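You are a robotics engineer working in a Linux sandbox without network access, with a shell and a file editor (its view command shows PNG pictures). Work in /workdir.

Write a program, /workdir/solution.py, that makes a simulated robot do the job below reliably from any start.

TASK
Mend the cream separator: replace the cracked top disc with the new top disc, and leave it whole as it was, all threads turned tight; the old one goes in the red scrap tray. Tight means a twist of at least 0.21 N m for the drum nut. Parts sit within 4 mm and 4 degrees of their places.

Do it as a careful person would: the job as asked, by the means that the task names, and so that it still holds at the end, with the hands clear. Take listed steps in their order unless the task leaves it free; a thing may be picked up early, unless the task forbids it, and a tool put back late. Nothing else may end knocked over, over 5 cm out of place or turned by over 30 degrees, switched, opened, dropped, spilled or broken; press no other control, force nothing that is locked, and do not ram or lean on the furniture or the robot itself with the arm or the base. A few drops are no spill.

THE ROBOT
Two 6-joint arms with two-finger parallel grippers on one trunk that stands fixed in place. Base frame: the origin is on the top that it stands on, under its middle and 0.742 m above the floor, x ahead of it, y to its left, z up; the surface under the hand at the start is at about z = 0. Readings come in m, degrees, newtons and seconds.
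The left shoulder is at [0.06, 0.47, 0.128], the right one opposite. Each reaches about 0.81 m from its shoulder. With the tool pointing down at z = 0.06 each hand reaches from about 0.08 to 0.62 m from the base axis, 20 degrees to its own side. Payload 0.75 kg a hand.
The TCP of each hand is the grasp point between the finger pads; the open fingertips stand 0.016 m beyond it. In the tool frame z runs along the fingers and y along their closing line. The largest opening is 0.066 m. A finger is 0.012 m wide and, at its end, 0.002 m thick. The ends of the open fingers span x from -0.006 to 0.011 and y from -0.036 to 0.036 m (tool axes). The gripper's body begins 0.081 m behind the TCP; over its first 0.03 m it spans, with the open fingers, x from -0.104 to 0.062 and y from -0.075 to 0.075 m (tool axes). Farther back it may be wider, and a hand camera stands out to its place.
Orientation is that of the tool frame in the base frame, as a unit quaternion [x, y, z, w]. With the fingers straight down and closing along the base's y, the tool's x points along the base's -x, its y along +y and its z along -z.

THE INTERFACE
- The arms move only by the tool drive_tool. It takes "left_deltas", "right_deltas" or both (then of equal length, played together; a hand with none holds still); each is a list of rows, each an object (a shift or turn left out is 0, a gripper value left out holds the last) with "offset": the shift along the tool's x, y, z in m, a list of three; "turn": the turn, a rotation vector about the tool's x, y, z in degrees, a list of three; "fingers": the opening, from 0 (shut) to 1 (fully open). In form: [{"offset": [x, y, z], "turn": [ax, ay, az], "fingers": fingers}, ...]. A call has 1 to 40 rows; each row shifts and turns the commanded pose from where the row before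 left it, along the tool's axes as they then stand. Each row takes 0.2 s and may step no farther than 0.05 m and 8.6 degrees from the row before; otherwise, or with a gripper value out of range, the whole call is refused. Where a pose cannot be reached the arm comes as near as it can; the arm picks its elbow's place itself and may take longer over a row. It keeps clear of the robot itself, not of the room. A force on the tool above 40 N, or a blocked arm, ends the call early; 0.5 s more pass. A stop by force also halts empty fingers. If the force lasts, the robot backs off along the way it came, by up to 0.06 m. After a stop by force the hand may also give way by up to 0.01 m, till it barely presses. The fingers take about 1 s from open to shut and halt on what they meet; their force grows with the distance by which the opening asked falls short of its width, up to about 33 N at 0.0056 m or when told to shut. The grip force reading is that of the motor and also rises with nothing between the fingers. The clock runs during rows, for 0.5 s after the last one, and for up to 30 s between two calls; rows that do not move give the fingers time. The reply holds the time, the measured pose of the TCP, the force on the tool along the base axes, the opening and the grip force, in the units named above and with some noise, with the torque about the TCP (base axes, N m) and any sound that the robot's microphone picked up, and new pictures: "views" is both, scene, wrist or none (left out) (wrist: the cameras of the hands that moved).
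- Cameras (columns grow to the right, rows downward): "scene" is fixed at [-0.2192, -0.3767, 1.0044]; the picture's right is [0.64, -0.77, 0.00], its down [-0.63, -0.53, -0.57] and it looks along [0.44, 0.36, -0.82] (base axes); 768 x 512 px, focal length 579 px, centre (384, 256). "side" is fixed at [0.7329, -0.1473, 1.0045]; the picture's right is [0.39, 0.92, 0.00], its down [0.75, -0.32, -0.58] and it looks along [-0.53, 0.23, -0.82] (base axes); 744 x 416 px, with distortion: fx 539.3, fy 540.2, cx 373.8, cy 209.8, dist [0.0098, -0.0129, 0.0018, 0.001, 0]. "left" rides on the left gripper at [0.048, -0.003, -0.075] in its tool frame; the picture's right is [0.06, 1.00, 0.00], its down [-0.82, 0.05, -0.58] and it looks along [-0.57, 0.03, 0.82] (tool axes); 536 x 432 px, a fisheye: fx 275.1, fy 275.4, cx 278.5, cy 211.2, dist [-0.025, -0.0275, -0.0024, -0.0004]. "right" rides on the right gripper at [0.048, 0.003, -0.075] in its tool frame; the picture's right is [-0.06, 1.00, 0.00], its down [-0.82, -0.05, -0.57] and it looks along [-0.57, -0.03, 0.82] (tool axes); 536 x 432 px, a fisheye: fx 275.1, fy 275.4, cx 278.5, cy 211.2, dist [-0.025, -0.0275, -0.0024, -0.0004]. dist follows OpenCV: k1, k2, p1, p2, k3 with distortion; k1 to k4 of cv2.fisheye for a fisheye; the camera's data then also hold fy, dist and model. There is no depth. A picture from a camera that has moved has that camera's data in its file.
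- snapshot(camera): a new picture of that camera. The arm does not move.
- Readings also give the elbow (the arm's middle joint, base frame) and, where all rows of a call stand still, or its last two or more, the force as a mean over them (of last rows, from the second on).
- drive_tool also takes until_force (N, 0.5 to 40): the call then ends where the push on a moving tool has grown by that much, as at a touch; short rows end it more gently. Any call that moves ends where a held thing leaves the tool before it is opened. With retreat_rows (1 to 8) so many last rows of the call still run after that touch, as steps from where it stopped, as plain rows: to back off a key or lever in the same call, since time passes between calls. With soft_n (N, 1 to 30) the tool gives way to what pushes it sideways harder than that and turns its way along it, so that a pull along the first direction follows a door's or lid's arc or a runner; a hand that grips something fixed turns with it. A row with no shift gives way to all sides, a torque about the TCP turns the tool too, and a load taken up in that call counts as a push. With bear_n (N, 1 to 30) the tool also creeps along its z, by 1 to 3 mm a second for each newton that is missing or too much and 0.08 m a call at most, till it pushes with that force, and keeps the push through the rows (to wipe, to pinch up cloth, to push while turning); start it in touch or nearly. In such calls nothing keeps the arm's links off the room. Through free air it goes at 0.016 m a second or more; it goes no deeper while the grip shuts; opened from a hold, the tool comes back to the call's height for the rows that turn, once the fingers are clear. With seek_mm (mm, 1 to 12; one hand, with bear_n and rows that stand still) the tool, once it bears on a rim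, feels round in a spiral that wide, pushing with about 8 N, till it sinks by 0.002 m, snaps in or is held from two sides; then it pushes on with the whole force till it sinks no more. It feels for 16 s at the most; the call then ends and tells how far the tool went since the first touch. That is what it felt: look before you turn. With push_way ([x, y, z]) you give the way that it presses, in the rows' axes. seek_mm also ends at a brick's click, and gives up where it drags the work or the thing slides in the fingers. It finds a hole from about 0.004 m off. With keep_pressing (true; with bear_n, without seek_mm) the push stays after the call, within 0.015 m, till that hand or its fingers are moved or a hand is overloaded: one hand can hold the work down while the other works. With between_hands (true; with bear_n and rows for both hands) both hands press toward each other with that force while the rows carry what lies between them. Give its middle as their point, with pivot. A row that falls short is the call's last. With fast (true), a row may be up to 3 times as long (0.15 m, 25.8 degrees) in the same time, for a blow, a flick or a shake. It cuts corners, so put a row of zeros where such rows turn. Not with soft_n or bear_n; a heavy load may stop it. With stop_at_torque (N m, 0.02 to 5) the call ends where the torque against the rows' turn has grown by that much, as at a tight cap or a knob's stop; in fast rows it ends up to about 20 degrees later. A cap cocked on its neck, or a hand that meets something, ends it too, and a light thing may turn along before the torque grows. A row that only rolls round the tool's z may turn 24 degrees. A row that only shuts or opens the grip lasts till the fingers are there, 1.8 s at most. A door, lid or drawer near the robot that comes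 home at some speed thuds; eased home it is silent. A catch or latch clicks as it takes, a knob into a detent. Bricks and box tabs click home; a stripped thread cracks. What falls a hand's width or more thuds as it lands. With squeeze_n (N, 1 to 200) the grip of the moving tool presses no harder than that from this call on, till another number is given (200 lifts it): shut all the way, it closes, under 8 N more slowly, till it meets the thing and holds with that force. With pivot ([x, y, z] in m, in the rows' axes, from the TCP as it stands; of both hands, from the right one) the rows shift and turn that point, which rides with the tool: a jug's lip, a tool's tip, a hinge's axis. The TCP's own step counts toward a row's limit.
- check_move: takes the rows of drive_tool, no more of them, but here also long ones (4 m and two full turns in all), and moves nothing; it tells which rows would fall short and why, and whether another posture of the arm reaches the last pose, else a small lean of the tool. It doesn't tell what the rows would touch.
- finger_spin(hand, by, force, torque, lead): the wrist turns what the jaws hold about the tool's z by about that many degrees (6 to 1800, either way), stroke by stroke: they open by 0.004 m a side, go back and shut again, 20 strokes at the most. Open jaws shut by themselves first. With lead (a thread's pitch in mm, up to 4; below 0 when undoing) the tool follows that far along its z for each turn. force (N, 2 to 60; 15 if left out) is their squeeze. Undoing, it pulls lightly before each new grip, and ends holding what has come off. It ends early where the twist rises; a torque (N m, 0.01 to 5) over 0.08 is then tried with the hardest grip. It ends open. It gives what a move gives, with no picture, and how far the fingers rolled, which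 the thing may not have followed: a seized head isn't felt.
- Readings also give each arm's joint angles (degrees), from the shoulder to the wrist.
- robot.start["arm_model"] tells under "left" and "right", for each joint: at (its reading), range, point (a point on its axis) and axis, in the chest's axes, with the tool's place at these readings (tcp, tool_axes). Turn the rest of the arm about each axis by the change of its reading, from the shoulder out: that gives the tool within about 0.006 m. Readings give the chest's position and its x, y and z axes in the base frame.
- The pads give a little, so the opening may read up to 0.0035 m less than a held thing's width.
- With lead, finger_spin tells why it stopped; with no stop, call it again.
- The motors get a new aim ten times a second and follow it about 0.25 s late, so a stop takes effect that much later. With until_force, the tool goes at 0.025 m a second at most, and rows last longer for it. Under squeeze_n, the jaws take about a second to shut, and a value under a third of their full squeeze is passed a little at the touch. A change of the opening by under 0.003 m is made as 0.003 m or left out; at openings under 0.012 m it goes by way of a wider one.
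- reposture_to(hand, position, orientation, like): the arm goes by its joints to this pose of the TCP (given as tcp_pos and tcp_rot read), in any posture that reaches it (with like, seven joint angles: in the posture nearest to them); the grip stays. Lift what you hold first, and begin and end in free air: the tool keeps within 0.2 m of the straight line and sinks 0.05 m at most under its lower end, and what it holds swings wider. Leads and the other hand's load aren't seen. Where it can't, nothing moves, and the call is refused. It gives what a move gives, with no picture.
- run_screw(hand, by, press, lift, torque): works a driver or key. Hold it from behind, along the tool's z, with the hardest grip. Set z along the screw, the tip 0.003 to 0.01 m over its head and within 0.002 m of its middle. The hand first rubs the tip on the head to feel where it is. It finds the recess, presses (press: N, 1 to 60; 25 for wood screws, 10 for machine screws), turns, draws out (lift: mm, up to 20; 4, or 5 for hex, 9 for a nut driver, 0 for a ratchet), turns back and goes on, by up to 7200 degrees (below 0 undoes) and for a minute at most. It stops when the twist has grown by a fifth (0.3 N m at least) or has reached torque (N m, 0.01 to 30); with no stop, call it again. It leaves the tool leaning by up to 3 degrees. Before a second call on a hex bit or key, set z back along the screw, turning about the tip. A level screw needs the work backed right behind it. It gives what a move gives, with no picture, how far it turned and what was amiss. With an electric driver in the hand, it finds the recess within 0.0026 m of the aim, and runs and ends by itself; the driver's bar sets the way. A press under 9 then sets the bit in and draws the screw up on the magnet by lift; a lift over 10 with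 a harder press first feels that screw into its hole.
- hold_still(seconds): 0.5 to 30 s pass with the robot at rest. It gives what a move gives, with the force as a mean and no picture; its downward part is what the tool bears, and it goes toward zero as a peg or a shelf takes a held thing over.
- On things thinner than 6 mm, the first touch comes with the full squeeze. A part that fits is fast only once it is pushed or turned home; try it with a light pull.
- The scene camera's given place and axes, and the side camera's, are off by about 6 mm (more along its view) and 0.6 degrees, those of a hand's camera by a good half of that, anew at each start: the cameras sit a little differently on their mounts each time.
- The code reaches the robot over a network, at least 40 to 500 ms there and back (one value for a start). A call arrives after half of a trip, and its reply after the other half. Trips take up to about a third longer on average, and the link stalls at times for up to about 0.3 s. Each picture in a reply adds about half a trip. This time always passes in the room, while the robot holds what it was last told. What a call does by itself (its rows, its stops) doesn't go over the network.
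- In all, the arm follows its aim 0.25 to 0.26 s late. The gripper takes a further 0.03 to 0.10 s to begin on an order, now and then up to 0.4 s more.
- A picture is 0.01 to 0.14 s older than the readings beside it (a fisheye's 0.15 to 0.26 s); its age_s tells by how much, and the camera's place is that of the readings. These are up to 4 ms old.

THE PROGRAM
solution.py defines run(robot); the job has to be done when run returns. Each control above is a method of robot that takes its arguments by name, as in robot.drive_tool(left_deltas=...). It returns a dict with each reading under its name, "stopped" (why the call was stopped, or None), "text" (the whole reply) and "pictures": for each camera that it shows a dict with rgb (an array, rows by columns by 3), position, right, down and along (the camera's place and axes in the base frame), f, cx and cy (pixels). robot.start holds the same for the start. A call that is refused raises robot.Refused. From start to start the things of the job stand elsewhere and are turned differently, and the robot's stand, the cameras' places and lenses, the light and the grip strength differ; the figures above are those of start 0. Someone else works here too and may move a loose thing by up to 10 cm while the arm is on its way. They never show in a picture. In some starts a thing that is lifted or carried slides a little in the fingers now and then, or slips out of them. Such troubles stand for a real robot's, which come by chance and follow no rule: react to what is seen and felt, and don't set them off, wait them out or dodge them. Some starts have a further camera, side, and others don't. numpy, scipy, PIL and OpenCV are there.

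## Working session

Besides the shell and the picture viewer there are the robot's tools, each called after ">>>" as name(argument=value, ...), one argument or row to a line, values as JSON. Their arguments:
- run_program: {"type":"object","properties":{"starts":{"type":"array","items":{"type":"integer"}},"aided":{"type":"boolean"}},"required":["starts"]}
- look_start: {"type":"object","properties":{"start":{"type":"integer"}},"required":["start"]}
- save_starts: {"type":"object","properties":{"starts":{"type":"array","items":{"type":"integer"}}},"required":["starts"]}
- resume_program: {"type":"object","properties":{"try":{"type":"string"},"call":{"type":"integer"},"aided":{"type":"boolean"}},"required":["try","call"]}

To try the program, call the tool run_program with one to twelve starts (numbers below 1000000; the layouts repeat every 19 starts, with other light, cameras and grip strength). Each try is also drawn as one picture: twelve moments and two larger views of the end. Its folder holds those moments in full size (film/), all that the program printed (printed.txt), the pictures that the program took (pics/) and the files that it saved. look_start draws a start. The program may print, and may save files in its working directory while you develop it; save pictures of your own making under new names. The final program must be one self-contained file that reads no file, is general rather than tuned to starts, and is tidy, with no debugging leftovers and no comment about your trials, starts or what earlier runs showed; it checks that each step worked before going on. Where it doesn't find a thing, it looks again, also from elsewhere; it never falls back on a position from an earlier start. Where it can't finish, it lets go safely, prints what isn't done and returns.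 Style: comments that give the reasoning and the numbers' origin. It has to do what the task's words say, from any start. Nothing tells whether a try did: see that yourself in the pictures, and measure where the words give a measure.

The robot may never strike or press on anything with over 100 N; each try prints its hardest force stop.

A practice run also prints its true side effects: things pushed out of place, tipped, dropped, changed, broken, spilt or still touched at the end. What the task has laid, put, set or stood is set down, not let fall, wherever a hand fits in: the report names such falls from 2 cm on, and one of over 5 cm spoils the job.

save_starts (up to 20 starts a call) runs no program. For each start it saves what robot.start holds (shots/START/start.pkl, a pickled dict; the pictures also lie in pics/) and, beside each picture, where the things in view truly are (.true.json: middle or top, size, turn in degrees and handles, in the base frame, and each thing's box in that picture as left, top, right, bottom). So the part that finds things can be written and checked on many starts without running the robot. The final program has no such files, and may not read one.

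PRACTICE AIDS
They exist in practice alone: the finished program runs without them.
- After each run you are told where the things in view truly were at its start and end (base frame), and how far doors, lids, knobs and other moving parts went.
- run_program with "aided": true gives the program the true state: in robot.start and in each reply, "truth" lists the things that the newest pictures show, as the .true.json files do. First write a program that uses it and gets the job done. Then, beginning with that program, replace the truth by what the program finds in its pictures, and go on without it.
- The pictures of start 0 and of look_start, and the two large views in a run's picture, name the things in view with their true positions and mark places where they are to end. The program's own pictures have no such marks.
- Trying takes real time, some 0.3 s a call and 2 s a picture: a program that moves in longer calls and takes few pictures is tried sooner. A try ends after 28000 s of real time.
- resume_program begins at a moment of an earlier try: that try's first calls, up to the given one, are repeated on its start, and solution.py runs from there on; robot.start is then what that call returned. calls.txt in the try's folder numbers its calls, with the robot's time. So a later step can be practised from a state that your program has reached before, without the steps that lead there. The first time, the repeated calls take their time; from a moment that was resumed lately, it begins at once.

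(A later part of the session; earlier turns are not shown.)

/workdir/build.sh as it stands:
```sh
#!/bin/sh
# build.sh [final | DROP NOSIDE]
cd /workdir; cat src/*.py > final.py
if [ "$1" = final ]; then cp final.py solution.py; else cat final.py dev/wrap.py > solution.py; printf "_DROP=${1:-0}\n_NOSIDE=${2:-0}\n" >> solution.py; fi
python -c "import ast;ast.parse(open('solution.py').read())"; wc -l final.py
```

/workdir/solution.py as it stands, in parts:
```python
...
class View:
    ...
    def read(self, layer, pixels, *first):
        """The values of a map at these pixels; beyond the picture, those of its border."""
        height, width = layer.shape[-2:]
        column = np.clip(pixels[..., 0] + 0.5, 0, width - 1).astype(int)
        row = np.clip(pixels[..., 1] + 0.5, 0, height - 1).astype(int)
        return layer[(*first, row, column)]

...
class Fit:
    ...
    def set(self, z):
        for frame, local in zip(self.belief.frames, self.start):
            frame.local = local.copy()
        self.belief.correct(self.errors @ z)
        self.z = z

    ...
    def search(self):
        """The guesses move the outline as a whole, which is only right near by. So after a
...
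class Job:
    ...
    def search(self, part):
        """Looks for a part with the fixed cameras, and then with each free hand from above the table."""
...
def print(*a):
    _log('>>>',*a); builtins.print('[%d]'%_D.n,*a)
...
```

```bash
cd /workdir && cat src/a_geometry.py
```

```text
"""Mends the cream separator.

Bowl, spouts, nut and hood are set aside on the board, the cracked disc goes into the tray, the
new one onto the spindle, and all goes back in reverse order, with the nut turned tight by feel.

The parts have a mm or two of play, while the readings and the cameras are off by several mm and
degrees. So every part has a model, whose edges are fitted to the pictures. One Kalman filter
holds the errors of parts, arms and cameras, and each close approach is steered by the hand's
camera, which sees the fingers, the held part and its seat together.

Lengths are in m and angles in radians, unless a comment says mm or degrees.
"""
from collections import Counter, namedtuple
from contextlib import suppress
from functools import partial
from types import SimpleNamespace

import cv2
import numpy as np
from scipy.linalg import block_diag
from scipy.spatial.transform import Rotation

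MM = 0.001
DEG = np.pi / 180
UP = np.array([0.0, 0.0, 1.0])


class Mishap(Exception):
    """A step didn't work out, but may do so at another attempt."""


# ------------------------------------------------------------------ rigid motions

def pose(at=(0, 0, 0), turn=(0, 0, 0)):
    """A 4 x 4 pose from a place and a rotation (a vector or a matrix)."""
    T = np.eye(4)
    T[:3, :3] = turn if np.ndim(turn) == 2 else Rotation.from_rotvec(np.array(turn, float)).as_matrix()
    T[:3, 3] = at
    return T


def inverse(T):
    return pose(-T[:3, :3].T @ T[:3, 3], T[:3, :3].T)


def carry(T, points):
    """Points given in the frame T, in the axes of T's parent."""
    return np.asarray(points) @ T[:3, :3].T + T[:3, 3]


def turn_of(T):
    return Rotation.from_matrix(T[:3, :3]).as_rotvec()


def angle_between(A, B):
    return np.linalg.norm(turn_of(inverse(A) @ B))


def unit(v):
    return v / (np.linalg.norm(v, axis=-1, keepdims=True) + 1e-12)


def screw(twist):
    """The motion that a small twist (shift, then turn about the origin) leads to."""
    shift, turn = twist[:3], twist[3:]
    swirl = np.cross(turn, shift)
    return pose(shift + swirl / 2 + np.cross(turn, swirl) / 6, turn)


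def adjoint(T):
    """Rewrites a twist given in the frame T in the axes of T's parent."""
    A = np.zeros((6, 6))
    A[:3, :3] = A[3:, 3:] = T[:3, :3]
    A[:3, 3:] = np.cross(T[:3, 3], T[:3, :3].T).T
    return A


def raised(T, height, way=UP):
    return pose(height * way) @ T


def lifted(T, height):
    """Poses moved straight up or down to these heights."""
    T = np.array(T)
    T[..., 2, 3] = height
    return T


def turns(step):
    """Poses that go all round the upright in steps of so many degrees."""
    return np.array([pose(turn=angle * DEG * UP) for angle in range(0, 360, step)])


def camera_pose(picture):
    axes = np.array([picture["right"], picture["down"], picture["along"]], float).T
    return pose(picture["position"], Rotation.from_matrix(axes).as_matrix())


def apart(A, B):
    """How far two poses lie from each other, seen from above."""
    return np.linalg.norm(A[..., :2, 3] - B[..., :2, 3], axis=-1)


def heading_of(T):
    return np.arctan2(T[1, 0] - T[0, 1], T[0, 0] + T[1, 1])


def tilt_of(T):
    return np.arccos(np.clip(T[2, 2], -1, 1))


def levelled(T, height):
    """The pose stood upright at that height, with the same heading."""
    return pose((*T[:2, 3], height), heading_of(T) * UP)


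def spread(side, up, tilt, spin, about=(0, 0, 0)):
    """The covariance of a pose, from standard deviations in mm and in degrees about a point."""
    A = adjoint(pose(about))
    return A @ np.diag(np.square([side * MM, side * MM, up * MM, tilt * DEG, tilt * DEG, spin * DEG])) @ A.T


def seen_from(T, covariance):
    """Rewrites a covariance given in the room in the axes of the frame T."""
    A = adjoint(inverse(T))
    return A @ covariance @ A.T


def crowding(gap, wanted):
    """A cost that sets in where a gap is less than wanted, and is infinite where there is none."""
    return np.where(gap > 0, 4 * np.square(np.maximum(1 - gap / wanted, 0)), np.inf)


# ------------------------------------------------------------------ shapes

class Lathe:
    """A solid of revolution. Its outline lists (radius, height) in mm with the solid on the
    left, and how well the circle at that corner and the flank after it show in a picture."""

    def __init__(self, outline, place=np.eye(4)):
        outline = np.array(outline, float)
        self.corners = np.vstack([outline[:, :2], outline[:1, :2]]) * MM
        self.circles, self.flanks = outline[:, 2], outline[:, 3]
        self.place = place

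    def contour(self, eye, gap):
        """Points, tangents and weights of the edges as seen from the eye, about gap apart,
        and for each a way off the surface, from where its visibility is tested."""
        eye = carry(inverse(self.place), eye)
        runs = np.diff(self.corners, axis=0)
        normals = unit(runs[:, ::-1] * [1, -1])
        rows = []       # bearing, radius, height; tangent (out, round, up); way off (out, up); weight
        for i, (r, z) in enumerate(self.corners[:-1]):
            if self.circles[i]:
                angles = np.linspace(0, 2 * np.pi, int(np.clip(6.3 * r / gap, 10, 160)), endpoint=False)
                out = unit(normals[i - 1] + normals[i])
                rows += [(a, r, z, 0, 1, 0, *out, self.circles[i]) for a in angles]
            # A flank's silhouette lies where its normal is square to the line of sight.
            count = int(np.linalg.norm(runs[i]) / gap)
            if self.flanks[i] and normals[i, 0] > 0.05:
                side = (r - normals[i, 1] / normals[i, 0] * (eye[2] - z)) / np.hypot(*eye[:2])
                if abs(side) < 0.97:
                    along = unit(runs[i])
                    rows += [(np.arctan2(eye[1], eye[0]) + sign * np.arccos(side), *(self.corners[i] + t * runs[i]),
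                              along[0], 0, along[1], *normals[i], self.flanks[i])
                             for t in (np.arange(count) + 0.5) / max(count, 1) for sign in (1, -1)]
        rows = np.array(rows).reshape(-1, 9)
        radial = np.c_[np.cos(rows[:, 0]), np.sin(rows[:, 0]), 0 * rows[:, 0]]
        points = radial * rows[:, 1:2] + UP * rows[:, 2:3]
        tangents = radial * rows[:, 3:4] + np.cross(UP, radial) * rows[:, 4:5] + UP * rows[:, 5:6]
        outward = radial * rows[:, 6:7] + UP * rows[:, 7:8]
        R = self.place[:3, :3]
        return carry(self.place, points), tangents @ R.T, rows[:, 8], outward @ R.T

    def hides(self, points, eye):
        """Whether the way from each point to the eye passes through one of the outline's cones."""
        back = inverse(self.place)
        P = carry(back, points)
        E = carry(back, eye) - P
        r, z = self.corners[:-1].T
        dr, dz = np.diff(self.corners, axis=0).T
        dz = np.where(np.abs(dz) < 2e-5, 2e-5, dz)
        start, rise = r + dr / dz * (P[:, 2:] - z), dr / dz * E[:, 2:]
        a = np.sum(E[:, :2] ** 2, 1)[:, None] - rise ** 2
        b = np.sum(P[:, :2] * E[:, :2], 1)[:, None] - start * rise
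        c = np.sum(P[:, :2] ** 2, 1)[:, None] - start ** 2
        square = b * b - a * c
        hidden = np.zeros(len(P), bool)
        for sign in (1, -1):
            t = (sign * np.sqrt(np.maximum(square, 0)) - b) / a
            share = (P[:, 2:] + t * E[:, 2:] - z) / dz
            hidden |= np.any((square > 0) & (t > 0) & (t < 1) & (share >= 0) & (share <= 1), 1)
        return hidden


class Wire:
    """A line of edges through corners given in mm. It hides nothing."""

    def __init__(self, corners, weight=1.0, closed=True):
        self.corners = np.array(list(corners) + list(corners[:1]) * closed) * MM
        self.weight = weight

    def contour(self, eye, gap):
        runs = np.diff(self.corners, axis=0)
        ends = np.r_[0, np.cumsum(np.linalg.norm(runs, axis=1))]
        marks = np.arange(gap / 2, ends[-1], gap)
        i = np.searchsorted(ends, marks) - 1
        points = self.corners[i] + unit(runs[i]) * (marks - ends[i])[:, None]
        return points, unit(runs[i]), np.full(len(i), self.weight), unit(eye - points)

    def hides(self, points, eye):
        return np.zeros(len(points), bool)
```

```bash
cd /workdir && cat src/b_sight.py
```

```text
# ------------------------------------------------------------------ where things are believed to be

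class Frame:
    """A pose relative to a parent (or to the room), with its error as a part of the belief."""

    def __init__(self, belief, local, covariance, parent=None):
        self.belief, self.local, self.parent = belief, local, parent
        self.index = belief.add(self, covariance)

    def pose(self):
        return self.local if self.parent is None else self.parent.pose() @ self.local

    def jacobian(self):
        """The twist of this frame in the room per unit of each of the belief's errors."""
        J = np.zeros((6, len(self.belief.covariance))) if self.parent is None else self.parent.jacobian()
        J[:, self.index] += adjoint(self.pose())
        return J

    def rides_on(self, frame):
        return self is frame or self.parent is not None and self.parent.rides_on(frame)

    def correct(self, error):
        self.local = self.local @ screw(error)

    def loosen(self, covariance):
        """Admits that the frame may have moved by that much, in its own axes."""
        self.belief.covariance[self.index, self.index] += covariance

    def reset(self, local, covariance, parent=None):
        """Forgets all that was known of the pose."""
        self.local, self.parent = local, parent
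        self.belief.covariance[self.index] = self.belief.covariance[:, self.index] = 0
        self.loosen(covariance)

    def hand_to(self, parent, turn=np.eye(4)):
        """From now on the frame rides with this parent, turned in itself if asked. Its place and doubt stay."""
        T, before = self.pose() @ turn, self.jacobian()
        self.parent, self.local = parent, T if parent is None else inverse(parent.pose()) @ T
        change = np.eye(len(self.belief.covariance))
        change[self.index] += adjoint(inverse(T)) @ (before - self.jacobian())
        self.belief.covariance = change @ self.belief.covariance @ change.T


class Part(Frame):
    """A thing on the table. Its frame lies in the middle of its foot, z up along its axis. Its
    body and its pipe, if any, can be fitted by themselves. Until it is found it is kept far
    below the floor, where it hides nothing."""

    def __init__(self, belief, name, body, pipes=()):
        super().__init__(belief, np.eye(4), np.zeros((6, 6)))
        self.name, self.shapes = name, [*body, *pipes]
        self.fell_at = None     # its pose before its last fall
        self.body, self.pipe = (SimpleNamespace(pose=self.pose, jacobian=self.jacobian, shapes=shapes)
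                                for shapes in (body, pipes))
        belief.parts.append(self)
        self.forget()

    def forget(self):
        self.reset(pose(-9 * UP), np.zeros((6, 6)))

    def found(self):
        return self.pose()[2, 3] > -1


class Belief:
    """One Kalman filter over the errors of arms, cameras and parts. Every picture ties some of
    them together, so the arms are calibrated while the parts are measured."""

    def __init__(self):
        self.frames, self.parts, self.covariance = [], [], np.zeros((0, 0))

    def add(self, frame, covariance):
        index = slice(len(self.covariance), len(self.covariance) + len(covariance))
        self.frames.append(frame)
        self.covariance = np.pad(self.covariance, (0, len(covariance)))
        self.covariance[index, index] = covariance
        return index

    def correct(self, errors):
        for frame in self.frames:
            frame.correct(errors[frame.index])

    def save(self):
        return self.covariance.copy(), [(frame.local.copy(), frame.parent) for frame in self.frames]

    def restore(self, saved):
        self.covariance = saved[0].copy()
        for frame, (local, parent) in zip(self.frames, saved[1]):
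            frame.local, frame.parent = local.copy(), parent


# ------------------------------------------------------------------ pictures

class View:
    """One picture with its lens and the frame of its camera."""

    BINS = 8        # edges are sorted by their direction into so many bins

    def __init__(self, picture, camera):
        self.camera, self.rgb = camera, picture["rgb"]
        self.focal = np.array([picture["f"], picture.get("fy", picture["f"])])
        self.centre = np.array([picture["cx"], picture["cy"]]) - 0.5      # pixel centres are whole numbers here
        self.fisheye = picture.get("model") == "fisheye"
        self.lens = np.array(picture.get("dist", np.zeros(5)), float)
        self.image = cv2.GaussianBlur(self.rgb.astype(np.float32), (0, 0), 0.7)
        self.open = np.zeros(self.rgb.shape[:2], np.uint8)       # 1 where the room can be seen
        self.open[3:-3, 3:-3] = 1
        self.glare = cv2.erode(np.uint8(self.rgb.min(2) > 240), np.ones((5, 5)))     # 1 where all is burnt out white
        self.nearness = {}

    def project(self, points):
        """The pixels of points given in the camera's axes."""
        x, y, z = np.moveaxis(points, -1, 0)
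        k = self.lens
        if self.fisheye:
            r = np.hypot(x, y) + 1e-12
            angle = np.minimum(np.arctan2(r, z), 1.35)           # the lens's polynomial folds back beyond
            s = angle * angle
            scale = angle * (1 + s * (k[0] + s * (k[1] + s * (k[2] + s * k[3])))) / r
            u, v = x * scale, y * scale
        else:
            x, y = (np.clip(c / np.maximum(z, MM), -1.5, 1.5) for c in (x, y))
            s = x * x + y * y
            scale = 1 + s * (k[0] + s * (k[1] + s * k[4]))
            u = x * scale + 2 * k[2] * x * y + k[3] * (s + 2 * x * x)
            v = y * scale + 2 * k[3] * x * y + k[2] * (s + 2 * y * y)
        return np.stack([u, v], -1) * self.focal + self.centre

    def pixels(self, points):
        return self.project(carry(inverse(self.camera.pose()), points))

    def read(self, layer, pixels, *first):
        """The values of a map at these pixels; beyond the picture, those of its border."""
        height, width = layer.shape[-2:]
        column = np.clip(pixels[..., 0] + 0.5, 0, width - 1).astype(int)
        row = np.clip(pixels[..., 1] + 0.5, 0, height - 1).astype(int)
        return layer[(*first, row, column)]

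    def colours(self, image, pixels):
        return self.read(image.transpose(2, 0, 1), pixels, slice(None))

    def clear(self, points, parts):
        """Whether none of these parts stands between each point and the camera."""
        eye, seen = self.camera.pose()[:3, 3], np.ones(len(points), bool)
        for part in parts:
            back = inverse(part.pose())
            for shape in part.shapes:
                seen[seen] = ~shape.hides(carry(back, points[seen]), carry(back, eye))
        return seen

    def tinted(self, pixels, mix, plain):
        """How much these pixels have a spout's colour, from 0 to 1; NaN where the room can't be seen."""
        value = np.array(mix) @ np.log(self.colours(self.image, pixels) + 20)
        return np.where(self.read(self.open, pixels), np.clip((value - plain) / 0.3, 0, 1), np.nan)

    def edge_map(self, blur):
        """For each direction, how much nearer to such an edge a pixel is than those around it.
        Taking off the surroundings keeps busy patches, like the leaflet, from attracting a fit."""
        if not self.nearness:
            even = 100 * np.log(self.image + 60)                 # lifts the edges in the shade
            dx, dy = cv2.Sobel(even, -1, 1, 0), cv2.Sobel(even, -1, 0, 1)
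            edges = cv2.Canny((4 * dx).astype(np.int16), (4 * dy).astype(np.int16), 40, 75, L2gradient=True) > 0
            way = np.arctan2(np.sum(2 * dx * dy, 2), np.sum(dx * dx - dy * dy, 2)) / (2 * np.pi) * self.BINS
            apart = [np.abs((way - b + self.BINS / 2) % self.BINS - self.BINS / 2) for b in range(self.BINS)]
            self.nearness[0] = [cv2.distanceTransform(np.uint8(~(edges & (a < 0.9) & (self.open > 0))), cv2.DIST_L2, 3)
                                for a in apart]
        if blur not in self.nearness:
            near = [np.exp(-0.5 * np.square(d / blur)) for d in self.nearness[0]]
            self.nearness[blur] = np.array([(n - 0.7 * cv2.blur(n, (41, 41))) * self.open for n in near])
        return self.nearness[blur]

    def snap(self, pixels, normals, sigma):
        """For each pixel: how far along its normal the likeliest edge lies, and how well that matches, from 0 to 1."""
        steps = np.arange(-np.ceil(2.5 * sigma) - 1, np.ceil(2.5 * sigma) + 1.1, 0.5)
        line = pixels[:, None] + steps[:, None] * normals[:, None]
        colours = 0
        for aside in (-1.5, 0, 1.5):                             # a mean along the edge quiets the grain
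            grid = np.float32(line + aside * (normals[:, None, ::-1] * [1, -1]))
            colours = colours + cv2.remap(self.image, grid[..., 0], grid[..., 1], cv2.INTER_CUBIC) / 3
        slope = np.linalg.norm(colours[:, 2:] - colours[:, :-2], axis=2)
        before, here, after = slope[:, :-2], slope[:, 1:-1], slope[:, 2:]
        peak = (here >= before) & (here > after)
        offsets = steps[2:-2] + peak * 0.25 * (before - after) / np.minimum(before - 2 * here + after, -1e-6)
        faint = 0.03 * (colours[:, 2:-2].mean(2) + 60)           # the slope that grain and wood alone give
        sure = peak * here ** 2 / (here ** 2 + faint ** 2) * (0.6 + 0.4 * here / (here.max(1)[:, None] + 1e-6))
        match = sure * np.exp(-0.5 * np.square(offsets / sigma))
        return offsets[np.arange(len(pixels)), match.argmax(1)], match.max(1)


class Outline:
    """The edges of some parts as one view ought to show them."""

    def __init__(self, view, parts, spacing=4.0):
        camera = view.camera.pose()
        eye, pieces = camera[:3, 3], []
        for number, part in enumerate(parts):
            T = part.pose()
            gap = spacing * np.linalg.norm(T[:3, 3] + 0.03 * T[:3, 2] - eye) / view.focal[0]
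            for shape in part.shapes:
                points, tangents, weights, outward = shape.contour(carry(inverse(T), eye), gap)
                pieces.append((carry(T, points), tangents @ T[:3, :3].T, weights, outward @ T[:3, :3].T,
                               np.full(len(points), number)))
        points, tangents, weights, outward, owners = map(np.concatenate, zip(*pieces))
        # The test starts a little toward the eye, or a foot that is believed a hair too low would sink from sight.
        seen = view.clear(points + 0.4 * MM * outward + 1.5 * MM * unit(eye - points), view.camera.belief.parts)
        self.points, self.owners = points[seen], owners[seen]
        local = carry(inverse(camera), self.points)
        self.pixels = view.project(local)
        self.weights = weights[seen] * (1 - 0.8 * view.read(view.glare, self.pixels))
        # How a pixel moves with its point, and from that the edge's normal in the picture.
        self.slopes = np.stack([view.project(local + 1e-5 * axis) - self.pixels for axis in camera[:3, :3]], 2) / 1e-5
        self.normals = unit(np.einsum("nij,nj->ni", self.slopes, tangents[seen]))[:, ::-1] * [1, -1]
        self.bins = np.round(np.arctan2(*self.normals.T[::-1]) / np.pi * View.BINS).astype(int) % View.BINS
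        self.open = view.read(view.open, self.pixels) > 0


class Fit:
    """Fits the edges of some parts to one view. All poses that the belief allows are written as
    a vector z of independent unit errors; z is searched by sampling and then polished."""

    def __init__(self, view, parts):
        self.view, self.parts, self.belief = view, parts, view.camera.belief
        relative = np.vstack([part.jacobian() - view.camera.jacobian() for part in parts])
        values, vectors = np.linalg.eigh(relative @ self.belief.covariance @ relative.T)
        free = values > 1e-11
        self.errors = self.belief.covariance @ relative.T @ (vectors[:, free] / np.sqrt(values[free]))
        self.twists = (relative @ self.errors).reshape(len(parts), 6, -1)
        self.start = [frame.local.copy() for frame in self.belief.frames]
        self.z = np.zeros(self.errors.shape[1])
        self.eye = np.eye(len(self.z))

    def set(self, z):
        for frame, local in zip(self.belief.frames, self.start):
            frame.local = local.copy()
        self.belief.correct(self.errors @ z)
        self.z = z

    def motion(self, outline):
        """How the outline's points move with z."""
        twists = self.twists[outline.owners]
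        return twists[:, :3] + np.cross(twists[:, 3:], outline.points[:, :, None], axis=1)

    def guesses(self, dice):
        """The six likeliest values of z that lie apart, by a search that narrows from 8 to 2 px.
        At each blur it varies only those ways that move the outline enough to show."""
        outline = Outline(self.view, self.parts)
        near = np.flatnonzero(np.linalg.norm(outline.pixels - self.view.centre, axis=1) < 400)
        if len(near) < 12:
            return [self.z]
        some = near[::len(near) // 160 + 1]
        motion = self.motion(outline)[some]
        flow = outline.slopes[some] @ motion
        _, sizes, ways = np.linalg.svd(np.concatenate(flow) / np.sqrt(len(some)), full_matrices=False)     # sizes in px
        if np.linalg.norm(sizes) < 1.5:
            return [self.z]
        camera = self.view.camera.pose()
        points = carry(inverse(camera), outline.points[some] - motion @ self.z)
        motion = np.concatenate(camera[:3, :3].T @ motion @ ways.T)
        weights = 40 * outline.weights[some] / outline.weights[some].sum()
        blurs = (8, 8, 4, 4, 2, 2) if np.linalg.norm(sizes) > 6 else (4, 2, 2)
        tries = np.vstack([ways @ self.z, 1.4 * dice.normal(size=(3000, len(sizes))) * (sizes > 0.2 * blurs[0])])
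        for blur in blurs:
            pixels = self.view.project(np.float32(points + (tries @ motion.T).reshape(len(tries), -1, 3)))
            scores = self.view.read(self.view.edge_map(blur), pixels, outline.bins[some]) @ weights
            left, best = tries[np.argsort(0.2 * np.sum(tries ** 2, 1) - scores)], []
            while len(left) and len(best) < 30:
                best.append(left[0])
                left = left[np.linalg.norm((left - left[0]) * sizes, axis=1) > 0.8 * blur]
            jitter = (sizes > 0.2 * blur) / np.sqrt(3 + np.square(sizes / (0.4 * blur)))
            tries = np.vstack([best, np.repeat(best, 30, 0) + dice.normal(size=(30 * len(best), len(sizes))) * jitter])
        return best[:6] @ ways

    def polish(self, z, sigmas):
        """Gauss-Newton steps from z, with edges taken to be good to 0.7 px. Returns how well the result
        fits: each point scores what it matches beyond the 0.25 of chance, less the cost of straying."""
        self.set(z)
        outline = Outline(self.view, self.parts)
        shown = outline.open
        pixels, normals, owners = outline.pixels[shown], outline.normals[shown], outline.owners[shown]
        flow = (outline.slopes @ self.motion(outline))[shown]
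        rows = np.einsum("ni,nij->nj", normals, flow)
        totals = np.bincount(owners, outline.weights[shown], len(self.parts))
        # The errors of neighbouring points go together, so a part counts as 80 points at the most.
        weights = outline.weights[shown] / (1 + totals / 80)[owners]
        self.information, self.shown, self.support, self.weakest = 0 * self.eye, totals, 0 * totals, 0
        self.framed = totals.sum() / (outline.weights.sum() + 1e-9)         # the share that is in the picture
        if len(rows) < 8:
            return -np.inf
        for sigma in sigmas:
            offsets, match = self.view.snap(pixels + flow @ (z - self.z), normals, sigma)
            self.information = rows.T @ (rows * (weights * match)[:, None]) / 0.7 ** 2
            z = z + np.linalg.solve(self.eye + self.information, rows.T @ (weights * match * offsets) / 0.7 ** 2 - z)
        self.set(z)
        self.support = np.bincount(owners, outline.weights[shown] * match, len(self.parts)) / (totals + 1e-9)
        ways = (normals @ turns(30)[:6, :2, 0].T) ** 4 * weights[:, None]
        self.weakest = np.min(match @ ways / (ways.sum(0) + 1e-9))          # the support in the poorest direction
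        return np.sum(weights * (match - 0.25)) - 0.5 * z @ z

    def search(self):
        """The guesses move the outline as a whole, which is only right near by. So after a
        long way or a poor fit, they are made again from where the last round ended."""
        dice, best = np.random.default_rng(0), []
        for _ in range(3):
            origin = self.z
            results = best + [(self.polish(z, (2.5, 1.8, 1.2, 1.0)), self.z) for z in self.guesses(dice)]
            self.score = self.polish(max(results, key=lambda result: result[0])[1], (1.5, 1.0, 1.0, 1.0))
            best = [(self.score, self.z)]
            if np.linalg.norm(self.z - origin) < (2.5 if self.match() > 0.72 else 1):
                break
        return self

    def match(self):
        """The share of the edges in view that the picture bears out."""
        return self.support @ self.shown / (self.shown.sum() + 1e-9)

    def accept(self):
        """Keeps the fit. Its doubt shrinks only as far as it convinces, so that a later picture can
        undo a false one. Stray edges can match by up to 0.6, a part's own by 0.7 to 0.9."""
        known = np.clip((self.match() - 0.58) / 0.1, 0, 1) * (self.eye - np.linalg.inv(self.eye + self.information))
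        self.belief.covariance = self.belief.covariance - self.errors @ known @ self.errors.T

    def reject(self):
        self.set(0 * self.z)
```

```bash
cd /workdir && ./build.sh final && cp solution.py /workdir/solution_037.py && python - <<'EOF'
import ast,re,collections
s=open('/workdir/solution.py').read(); t=ast.parse(s)
names=[n.name for n in ast.walk(t) if isinstance(n,(ast.FunctionDef,ast.ClassDef))]+[x.id for n in t.body if isinstance(n,ast.Assign) for tg in n.targets for x in ast.walk(tg) if isinstance(x,ast.Name)]
print('unused:',[n for n in set(names) if len(re.findall(r'\b'+n+r'\b',s))<2])
print('file access:',re.findall(r'open\(|pickle|np\.load|imread|truth"',s))
print('words:',[l.strip() for l in s.splitlines() if re.search(r'\b(trial|earlier run|start \d|debug|TODO)',l,re.I)])
EOF
awk 'length>120' solution.py
```

```text
1850 final.py
unused: ['run']
file access: []
words: []
```

>>> run_program(
  starts=[700001,700002,700003,700004,700005,700006,700007,700008,700009,700010,700011,700012],
)

```text
start 700001: the program ran to its end; ended at 1088 s after 659 calls; force stops 0; side effects: none; picture: runs/037_start700001/film.png
truly, at the start (base frame, m): new top disc middle [0.216, -0.004, 0.029], turned 62.0 degrees; skim milk spout middle [0.346, 0.069, 0.102], turned 110.0 degrees; cream spout middle [0.346, 0.021, 0.139], turned -110.0 degrees; milk bowl middle [0.355, 0.045, 0.193], turned -90.0 degrees; scrap top [0.3, -0.183, 0.016], turned -107.0 degrees; red scrap tray middle [0.3, -0.183, 0.026], turned -107.0 degrees; separator leaflet middle [0.625, 0.265, 0.133], turned -90.0 degrees
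truly, at the end (base frame, m): skim milk spout middle [0.349, 0.071, 0.102], turned 109.0 degrees; cream spout middle [0.349, 0.023, 0.139], turned -110.0 degrees; milk bowl middle [0.358, 0.046, 0.193], turned -88.0 degrees; cracked top disc middle [0.3, -0.178, 0.033], turned -110.0 degrees; scrap top [0.3, -0.183, 0.016], turned -107.0 degrees; red scrap tray middle [0.3, -0.183, 0.026], turned -107.0 degrees; separator leaflet middle [0.625, 0.265, 0.133], turned -90.0 degrees
Looking again, since the old disc has slipped out of the fingers.
The separator is mended.

start 700002: the program ran to its end; ended at 1047 s after 615 calls; force stops 0; side effects: none; picture: runs/037_start700002/film.png
truly, at the start (base frame, m): new top disc middle [0.19, -0.142, 0.029], turned 27.0 degrees; skim milk spout middle [0.296, 0.019, 0.102], turned 110.0 degrees; cream spout middle [0.296, -0.029, 0.139], turned -110.0 degrees; milk bowl middle [0.305, -0.005, 0.193], turned -90.0 degrees; scrap top [0.22, -0.3, 0.016], turned -90.0 degrees; separator base middle [0.305, -0.005, 0.084], turned -90.0 degrees; red scrap tray middle [0.22, -0.3, 0.026], turned -90.0 degrees; separator board middle [0.305, -0.005, 0.006], turned -90.0 degrees; separator leaflet middle [0.585, 0.236, 0.133], turned -91.0 degrees
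truly, at the end (base frame, m): skim milk spout middle [0.297, 0.019, 0.102], turned 109.0 degrees; cream spout middle [0.296, -0.03, 0.139], turned -110.0 degrees; milk bowl middle [0.305, -0.005, 0.193], turned -80.0 degrees; cracked top disc middle [0.22, -0.299, 0.033], turned -105.0 degrees; scrap top [0.22, -0.3, 0.016], turned -90.0 degrees; red scrap tray middle [0.22, -0.3, 0.026], turned -90.0 degrees; separator leaflet middle [0.585, 0.236, 0.133], turned -91.0 degrees
Looking again, since the bowl has slipped out of the fingers.
The separator is mended.

start 700003: the program ran to its end; ended at 1160 s after 618 calls; force stops 0; side effects: none; picture: runs/037_start700003/film.png
truly, at the start (base frame, m): new top disc middle [0.202, -0.218, 0.029], turned -153.0 degrees; skim milk spout middle [0.346, -0.03, 0.102], turned 110.0 degrees; cream spout middle [0.346, -0.079, 0.139], turned -110.0 degrees; milk bowl middle [0.355, -0.055, 0.193], turned -90.0 degrees; scrap top [0.27, -0.35, 0.016], turned -90.0 degrees; red scrap tray middle [0.27, -0.35, 0.026], turned -90.0 degrees; separator base middle [0.355, -0.055, 0.084], turned -90.0 degrees; separator board middle [0.355, -0.055, 0.006], turned -90.0 degrees
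truly, at the end (base frame, m): drum hood middle [0.355, -0.054, 0.123], turned -89.0 degrees; skim milk spout middle [0.346, -0.031, 0.102], turned 110.0 degrees; cream spout middle [0.346, -0.078, 0.139], turned -111.0 degrees; milk bowl middle [0.355, -0.054, 0.193], turned -91.0 degrees; drum nut middle [0.355, -0.054, 0.15], turned -164.0 degrees; cracked top disc middle [0.271, -0.35, 0.033], turned -121.0 degrees; scrap top [0.27, -0.35, 0.016], turned -90.0 degrees; red scrap tray middle [0.27, -0.35, 0.026], turned -90.0 degrees
Looking again, since the blue spout has slipped out of the fingers.
The separator is mended.

start 700004: the program ran to its end; ended at 1047 s after 582 calls; force stops 0; side effects: none; picture: runs/037_start700004/film.png
truly, at the start (base frame, m): new top disc middle [0.214, -0.145, 0.029], turned 161.0 degrees; skim milk spout middle [0.346, -0.03, 0.102], turned 110.0 degrees; cream spout middle [0.346, -0.079, 0.139], turned -110.0 degrees; milk bowl middle [0.355, -0.055, 0.193], turned -90.0 degrees; scrap top [0.27, -0.35, 0.016], turned -90.0 degrees; separator base middle [0.355, -0.055, 0.084], turned -90.0 degrees; red scrap tray middle [0.27, -0.35, 0.026], turned -90.0 degrees; separator board middle [0.355, -0.055, 0.006], turned -90.0 degrees
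truly, at the end (base frame, m): skim milk spout middle [0.346, -0.029, 0.102], turned 110.0 degrees; cream spout middle [0.345, -0.079, 0.139], turned -110.0 degrees; milk bowl middle [0.355, -0.056, 0.193], turned -91.0 degrees; cracked top disc middle [0.272, -0.349, 0.033], turned -121.0 degrees; scrap top [0.27, -0.35, 0.016], turned -90.0 degrees; red scrap tray middle [0.27, -0.35, 0.026], turned -90.0 degrees
The separator is mended.

start 700005: the program ran to its end; ended at 1326 s after 656 calls; force stops 0; side effects: none; picture: runs/037_start700005/film.png
truly, at the start (base frame, m): new top disc middle [0.229, 0.048, 0.029], turned 121.0 degrees; skim milk spout middle [0.346, 0.069, 0.102], turned 110.0 degrees; cream spout middle [0.346, 0.021, 0.139], turned -110.0 degrees; milk bowl middle [0.355, 0.045, 0.193], turned -90.0 degrees; scrap top [0.27, -0.25, 0.016], turned -90.0 degrees; red scrap tray middle [0.27, -0.25, 0.026], turned -90.0 degrees; separator leaflet middle [0.627, 0.283, 0.133], turned -89.0 degrees
truly, at the end (base frame, m): skim milk spout middle [0.347, 0.07, 0.102], turned 110.0 degrees; cream spout middle [0.347, 0.021, 0.139], turned -109.0 degrees; milk bowl middle [0.355, 0.045, 0.193], turned -90.0 degrees; cracked top disc middle [0.271, -0.248, 0.033], turned -92.0 degrees; scrap top [0.27, -0.249, 0.016], turned -90.0 degrees; red scrap tray middle [0.27, -0.249, 0.026], turned -90.0 degrees; separator leaflet middle [0.627, 0.283, 0.133], turned -89.0 degrees
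The separator is mended.

start 700006: the program ran to its end; ended at 951 s after 605 calls; force stops 0; side effects: none; picture: runs/037_start700006/film.png
truly, at the start (base frame, m): new top disc middle [0.177, -0.13, 0.024], turned 25.0 degrees; skim milk spout middle [0.346, 0.069, 0.102], turned 110.0 degrees; cream spout middle [0.346, 0.021, 0.139], turned -110.0 degrees; milk bowl middle [0.355, 0.045, 0.193], turned -90.0 degrees; scrap top [0.27, -0.25, 0.016], turned -90.0 degrees; red scrap tray middle [0.27, -0.25, 0.026], turned -90.0 degrees
truly, at the end (base frame, m): skim milk spout middle [0.345, 0.07, 0.102], turned 110.0 degrees; cream spout middle [0.346, 0.022, 0.139], turned -110.0 degrees; milk bowl middle [0.356, 0.047, 0.193], turned -90.0 degrees; cracked top disc middle [0.276, -0.252, 0.033], turned -125.0 degrees; scrap top [0.27, -0.249, 0.016], turned -90.0 degrees; red scrap tray middle [0.27, -0.249, 0.026], turned -90.0 degrees
The separator is mended.

start 700007: the program ran to its end; ended at 1009 s after 627 calls; force stops 0; side effects: none; picture: runs/037_start700007/film.png
truly, at the start (base frame, m): new top disc middle [0.235, -0.095, 0.029], turned 18.0 degrees; skim milk spout middle [0.346, 0.069, 0.102], turned 110.0 degrees; cream spout middle [0.346, 0.021, 0.139], turned -110.0 degrees; milk bowl middle [0.355, 0.045, 0.193], turned -90.0 degrees; scrap top [0.27, -0.25, 0.016], turned -90.0 degrees; red scrap tray middle [0.27, -0.25, 0.026], turned -90.0 degrees; separator leaflet middle [0.631, 0.27, 0.133], turned -91.0 degrees
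truly, at the end (base frame, m): skim milk spout middle [0.347, 0.07, 0.102], turned 110.0 degrees; cream spout middle [0.347, 0.021, 0.139], turned -109.0 degrees; milk bowl middle [0.356, 0.045, 0.193], turned -90.0 degrees; cracked top disc middle [0.272, -0.249, 0.033], turned -126.0 degrees; scrap top [0.27, -0.25, 0.016], turned -90.0 degrees; red scrap tray middle [0.27, -0.25, 0.026], turned -90.0 degrees; separator leaflet middle [0.631, 0.27, 0.133], turned -91.0 degrees
The separator is mended.

start 700008: the program ran to its end; ended at 1172 s after 666 calls; force stops 0; side effects: none; picture: runs/037_start700008/film.png
truly, at the start (base frame, m): new top disc middle [0.176, -0.189, 0.024], turned -19.0 degrees; skim milk spout middle [0.346, -0.03, 0.102], turned 110.0 degrees; cream spout middle [0.346, -0.079, 0.139], turned -110.0 degrees; milk bowl middle [0.355, -0.055, 0.193], turned -90.0 degrees; scrap top [0.316, -0.266, 0.016], turned -24.0 degrees; red scrap tray middle [0.316, -0.266, 0.026], turned -24.0 degrees; separator base middle [0.355, -0.055, 0.084], turned -90.0 degrees; separator board middle [0.355, -0.055, 0.006], turned -90.0 degrees
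truly, at the end (base frame, m): skim milk spout middle [0.346, -0.031, 0.102], turned 110.0 degrees; cream spout middle [0.346, -0.079, 0.139], turned -110.0 degrees; milk bowl middle [0.355, -0.056, 0.193], turned -89.0 degrees; cracked top disc middle [0.317, -0.264, 0.033], turned -121.0 degrees; scrap top [0.316, -0.266, 0.016], turned -24.0 degrees; red scrap tray middle [0.316, -0.266, 0.026], turned -24.0 degrees
Looking again, since the nut doesn't show where it was.
Looking again, since the nut needs another grip.
The separator is mended.

start 700009: the program ran to its end; ended at 994 s after 609 calls; force stops 0; side effects: none; picture: runs/037_start700009/film.png
truly, at the start (base frame, m): new top disc middle [0.18, -0.174, 0.024], turned -36.0 degrees; skim milk spout middle [0.346, -0.03, 0.102], turned 110.0 degrees; cream spout middle [0.346, -0.079, 0.139], turned -110.0 degrees; milk bowl middle [0.355, -0.055, 0.193], turned -90.0 degrees; scrap top [0.27, -0.35, 0.016], turned -90.0 degrees; red scrap tray middle [0.27, -0.35, 0.026], turned -90.0 degrees; separator base middle [0.355, -0.055, 0.084], turned -90.0 degrees
truly, at the end (base frame, m): drum hood middle [0.355, -0.054, 0.123], turned -90.0 degrees; skim milk spout middle [0.346, -0.03, 0.102], turned 111.0 degrees; cream spout middle [0.345, -0.079, 0.139], turned -110.0 degrees; milk bowl middle [0.355, -0.054, 0.193], turned -89.0 degrees; drum nut middle [0.355, -0.055, 0.15], turned -96.0 degrees; cracked top disc middle [0.266, -0.345, 0.033], turned -125.0 degrees; scrap top [0.271, -0.35, 0.016], turned -90.0 degrees; red scrap tray middle [0.271, -0.35, 0.026], turned -90.0 degrees
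Looking again, since the nut has slipped out of the fingers.
The separator is mended.

start 700010: the program ran to its end; ended at 1698 s after 1070 calls; force stops 0; side effects: none; picture: runs/037_start700010/film.png
truly, at the start (base frame, m): new top disc middle [0.228, -0.093, 0.029], turned -164.0 degrees; skim milk spout middle [0.346, 0.069, 0.102], turned 110.0 degrees; cream spout middle [0.346, 0.021, 0.139], turned -110.0 degrees; milk bowl middle [0.355, 0.045, 0.193], turned -90.0 degrees; scrap top [0.27, -0.25, 0.016], turned -90.0 degrees; red scrap tray middle [0.27, -0.25, 0.026], turned -90.0 degrees; separator leaflet middle [0.63, 0.321, 0.133], turned -91.0 degrees
truly, at the end (base frame, m): skim milk spout middle [0.349, 0.07, 0.102], turned 109.0 degrees; cream spout middle [0.348, 0.021, 0.139], turned -110.0 degrees; milk bowl middle [0.356, 0.046, 0.193], turned -91.0 degrees; cracked top disc middle [0.272, -0.248, 0.033], turned -122.0 degrees; scrap top [0.27, -0.25, 0.016], turned -90.0 degrees; red scrap tray middle [0.27, -0.25, 0.026], turned -90.0 degrees; separator leaflet middle [0.63, 0.321, 0.133], turned -91.0 degrees
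Looking again, since the nut has slipped out of the fingers.
Looking again, since the hood has slipped out of the fingers.
The separator is mended.

start 700011: the program ran to its end; ended at 1009 s after 604 calls; force stops 0; side effects: none; picture: runs/037_start700011/film.png
truly, at the start (base frame, m): new top disc middle [0.25, -0.122, 0.029], turned 87.0 degrees; skim milk spout middle [0.346, 0.069, 0.102], turned 110.0 degrees; cream spout middle [0.346, 0.021, 0.139], turned -110.0 degrees; milk bowl middle [0.355, 0.045, 0.193], turned -90.0 degrees; scrap top [0.27, -0.25, 0.016], turned -90.0 degrees; red scrap tray middle [0.27, -0.25, 0.026], turned -90.0 degrees; separator base middle [0.355, 0.045, 0.084], turned -90.0 degrees; separator board middle [0.355, 0.045, 0.006], turned -90.0 degrees; separator leaflet middle [0.634, 0.274, 0.133], turned -90.0 degrees
truly, at the end (base frame, m): skim milk spout middle [0.346, 0.07, 0.102], turned 110.0 degrees; cream spout middle [0.345, 0.021, 0.139], turned -110.0 degrees; milk bowl middle [0.355, 0.045, 0.193], turned -91.0 degrees; cracked top disc middle [0.27, -0.25, 0.033], turned -92.0 degrees; scrap top [0.27, -0.25, 0.016], turned -90.0 degrees; red scrap tray middle [0.27, -0.25, 0.026], turned -90.0 degrees; separator leaflet middle [0.634, 0.274, 0.133], turned -90.0 degrees
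The separator is mended.

start 700012: the program ran to its end; ended at 1066 s after 515 calls; force stops 0; side effects: none; picture: runs/037_start700012/film.png
truly, at the start (base frame, m): new top disc middle [0.206, -0.109, 0.029], turned 54.0 degrees; skim milk spout middle [0.346, -0.03, 0.102], turned 110.0 degrees; cream spout middle [0.346, -0.079, 0.139], turned -110.0 degrees; milk bowl middle [0.355, -0.055, 0.193], turned -90.0 degrees; scrap top [0.27, -0.35, 0.016], turned -90.0 degrees; separator base middle [0.355, -0.055, 0.084], turned -90.0 degrees; red scrap tray middle [0.27, -0.35, 0.026], turned -90.0 degrees; separator board middle [0.355, -0.055, 0.006], turned -90.0 degrees
truly, at the end (base frame, m): drum hood middle [0.354, -0.055, 0.123], turned -90.0 degrees; skim milk spout middle [0.423, 0.129, 0.032], turned 91.0 degrees; cream spout middle [0.413, -0.368, 0.036], turned -120.0 degrees; milk bowl middle [0.267, 0.244, 0.05], turned -89.0 degrees; drum nut middle [0.363, -0.067, 0.158], turned 32.0 degrees; cracked top disc middle [0.271, -0.349, 0.033], turned -125.0 degrees; scrap top [0.27, -0.35, 0.016], turned -90.0 degrees; red scrap tray middle [0.27, -0.35, 0.026], turned -90.0 degrees
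Looking again, since the grip on the nut reads 14.3 mm.
Looking again, since the grip on the nut reads 11.2 mm.
Looking again, since the grip on the nut reads 11.6 mm.
Looking again, since the grip on the nut reads 11.4 mm.
Looking again, since the grip on the nut reads 11.4 mm.
Looking again, since the grip on the nut reads 12.2 mm.
Looking again, since the grip on the nut reads 11.4 mm.
Looking again, since the grip on the nut reads 13.4 mm.
Giving up, since eight attempts in a row have failed.
Not done, as these aren't in place: nut, blue spout, yellow spout, bowl.
```

View /workdir/runs/037_start700012/film.png

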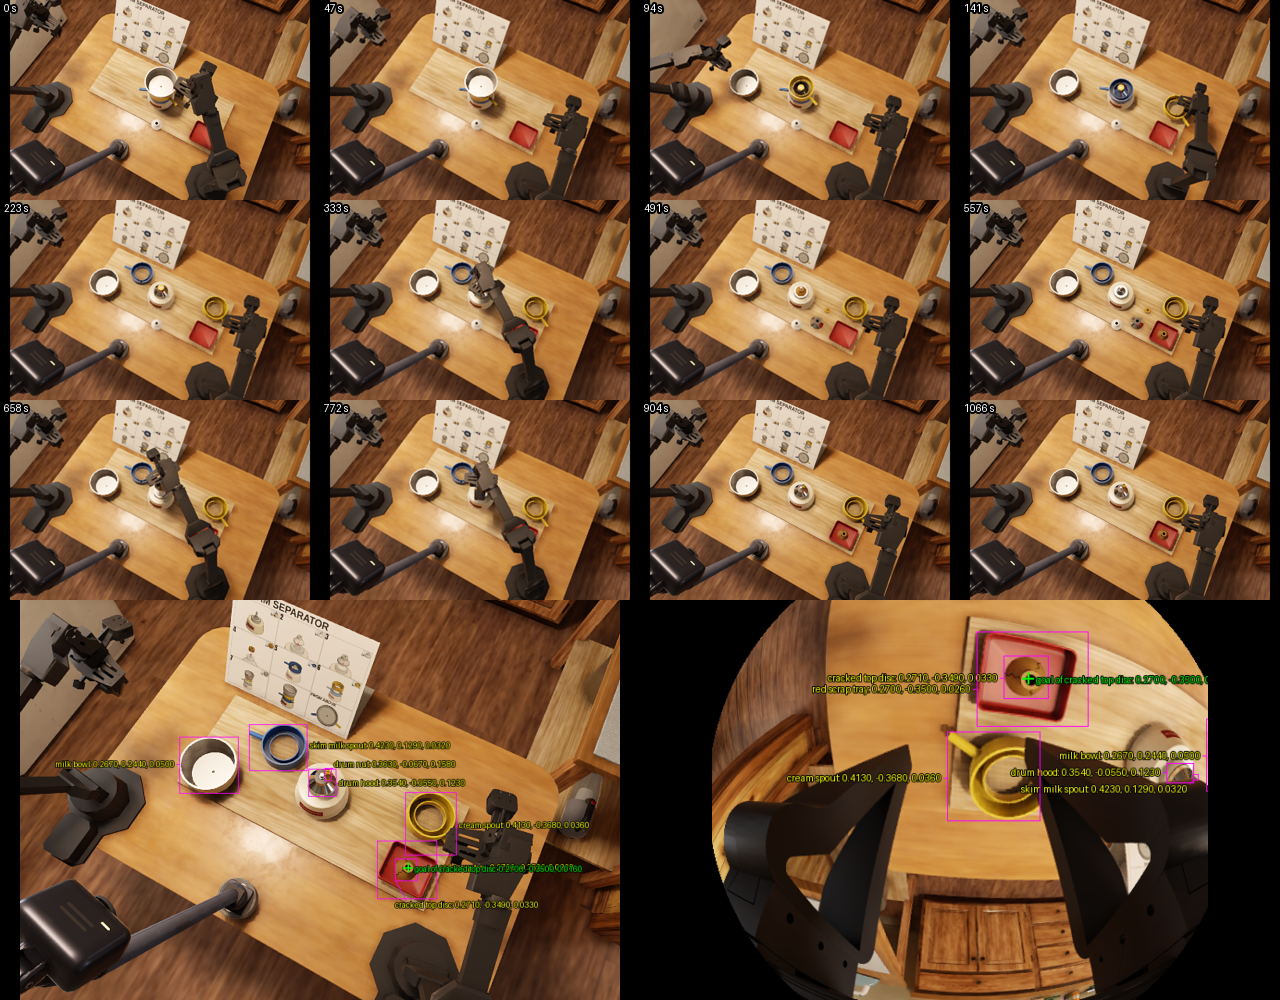

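```bash
cd /workdir && ls runs/037_start700012; ls runs/037_start700012/pics | grep png | tail -75 | tr '\n' ' '; cat runs/037_start700012/printed.txt | head -3
```

```text
calls.txt
film
film.png
pics
printed.txt
solution.py
321_right.png 323_scene.png 324_side.png 327_right.png 329_right.png 331_right.png 334_right.png 337_right.png 341_right.png 342_right.png 346_right.png 349_right.png 356_right.png 359_scene.png 360_side.png 363_right.png 365_right.png 367_right.png 370_right.png 373_right.png 377_right.png 379_right.png 387_right.png 395_right.png 398_scene.png 399_side.png 402_right.png 404_right.png 406_right.png 409_right.png 412_right.png 415_right.png 418_right.png 423_right.png 426_right.png 430_right.png 432_right.png 439_right.png 444_scene.png 445_side.png 448_right.png 450_right.png 452_right.png 456_right.png 461_scene.png 462_side.png 465_right.png 467_right.png 470_right.png 475_scene.png 476_side.png 479_right.png 481_right.png 485_right.png 490_scene.png 491_side.png 494_right.png 496_right.png 499_right.png 503_right.png 509_scene.png 510_side.png 513_right.png 515_right.png 521_right.png 526_scene.png 527_side.png 530_right.png 532_right.png 537_right.png 543_scene.png 544_side.png 547_right.png 549_right.png 552_right.png Looking again, since the grip on the nut reads 14.3 mm.
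Looking again, since the grip on the nut reads 11.2 mm.
Looking again, since the grip on the nut reads 11.6 mm.
```

```bash
cd /workdir && python - <<'EOF'
import cv2,numpy as np
ns=[412,415,418,423,426,430,432,439,448,450,456,552]
ims=[]
for n in ns:
    im=cv2.imread('runs/037_start700012/pics/%d_right.png'%n)[::-1,::-1]
    im=cv2.resize(im[110:310,160:360],None,fx=2,fy=2,interpolation=cv2.INTER_CUBIC).copy()
    cv2.putText(im,str(n),(5,20),0,0.7,(0,255,255),2); ims.append(im)
cv2.imwrite('v/a.png',np.vstack([np.hstack(ims[i:i+4]) for i in (0,4,8)]))
EOF
sed -n 375,420p runs/037_start700012/calls.txt | tr '\n' ';'
```

```text
375 733.4 s snapshot;376 735.4 s drive_tool;377 735.8 s snapshot;378 739.3 s drive_tool;379 741.0 s drive_tool;380 742.4 s drive_tool;381 743.8 s drive_tool;382 744.3 s snapshot;383 746.3 s drive_tool;384 747.6 s drive_tool;385 748.1 s snapshot;386 750.8 s drive_tool;387 752.3 s drive_tool;388 753.7 s drive_tool;389 754.1 s snapshot;390 760.9 s drive_tool;391 761.3 s snapshot;392 764.2 s drive_tool;393 768.2 s drive_tool;394 769.5 s drive_tool;395 771.0 s drive_tool;396 772.3 s drive_tool;397 772.8 s snapshot;398 776.0 s drive_tool;399 777.8 s drive_tool;400 779.4 s drive_tool;401 787.3 s drive_tool;402 787.8 s snapshot;403 788.5 s snapshot;404 791.8 s drive_tool;405 799.8 s drive_tool;406 800.2 s snapshot;407 803.0 s drive_tool;408 803.5 s snapshot;409 806.6 s drive_tool;410 807.1 s snapshot;411 810.5 s drive_tool;412 811.9 s drive_tool;413 813.2 s drive_tool;414 813.7 s snapshot;415 817.1 s drive_tool;416 819.0 s drive_tool;417 820.6 s drive_tool;418 828.5 s drive_tool;419 829.0 s snapshot;420 829.6 s snapshot;
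```

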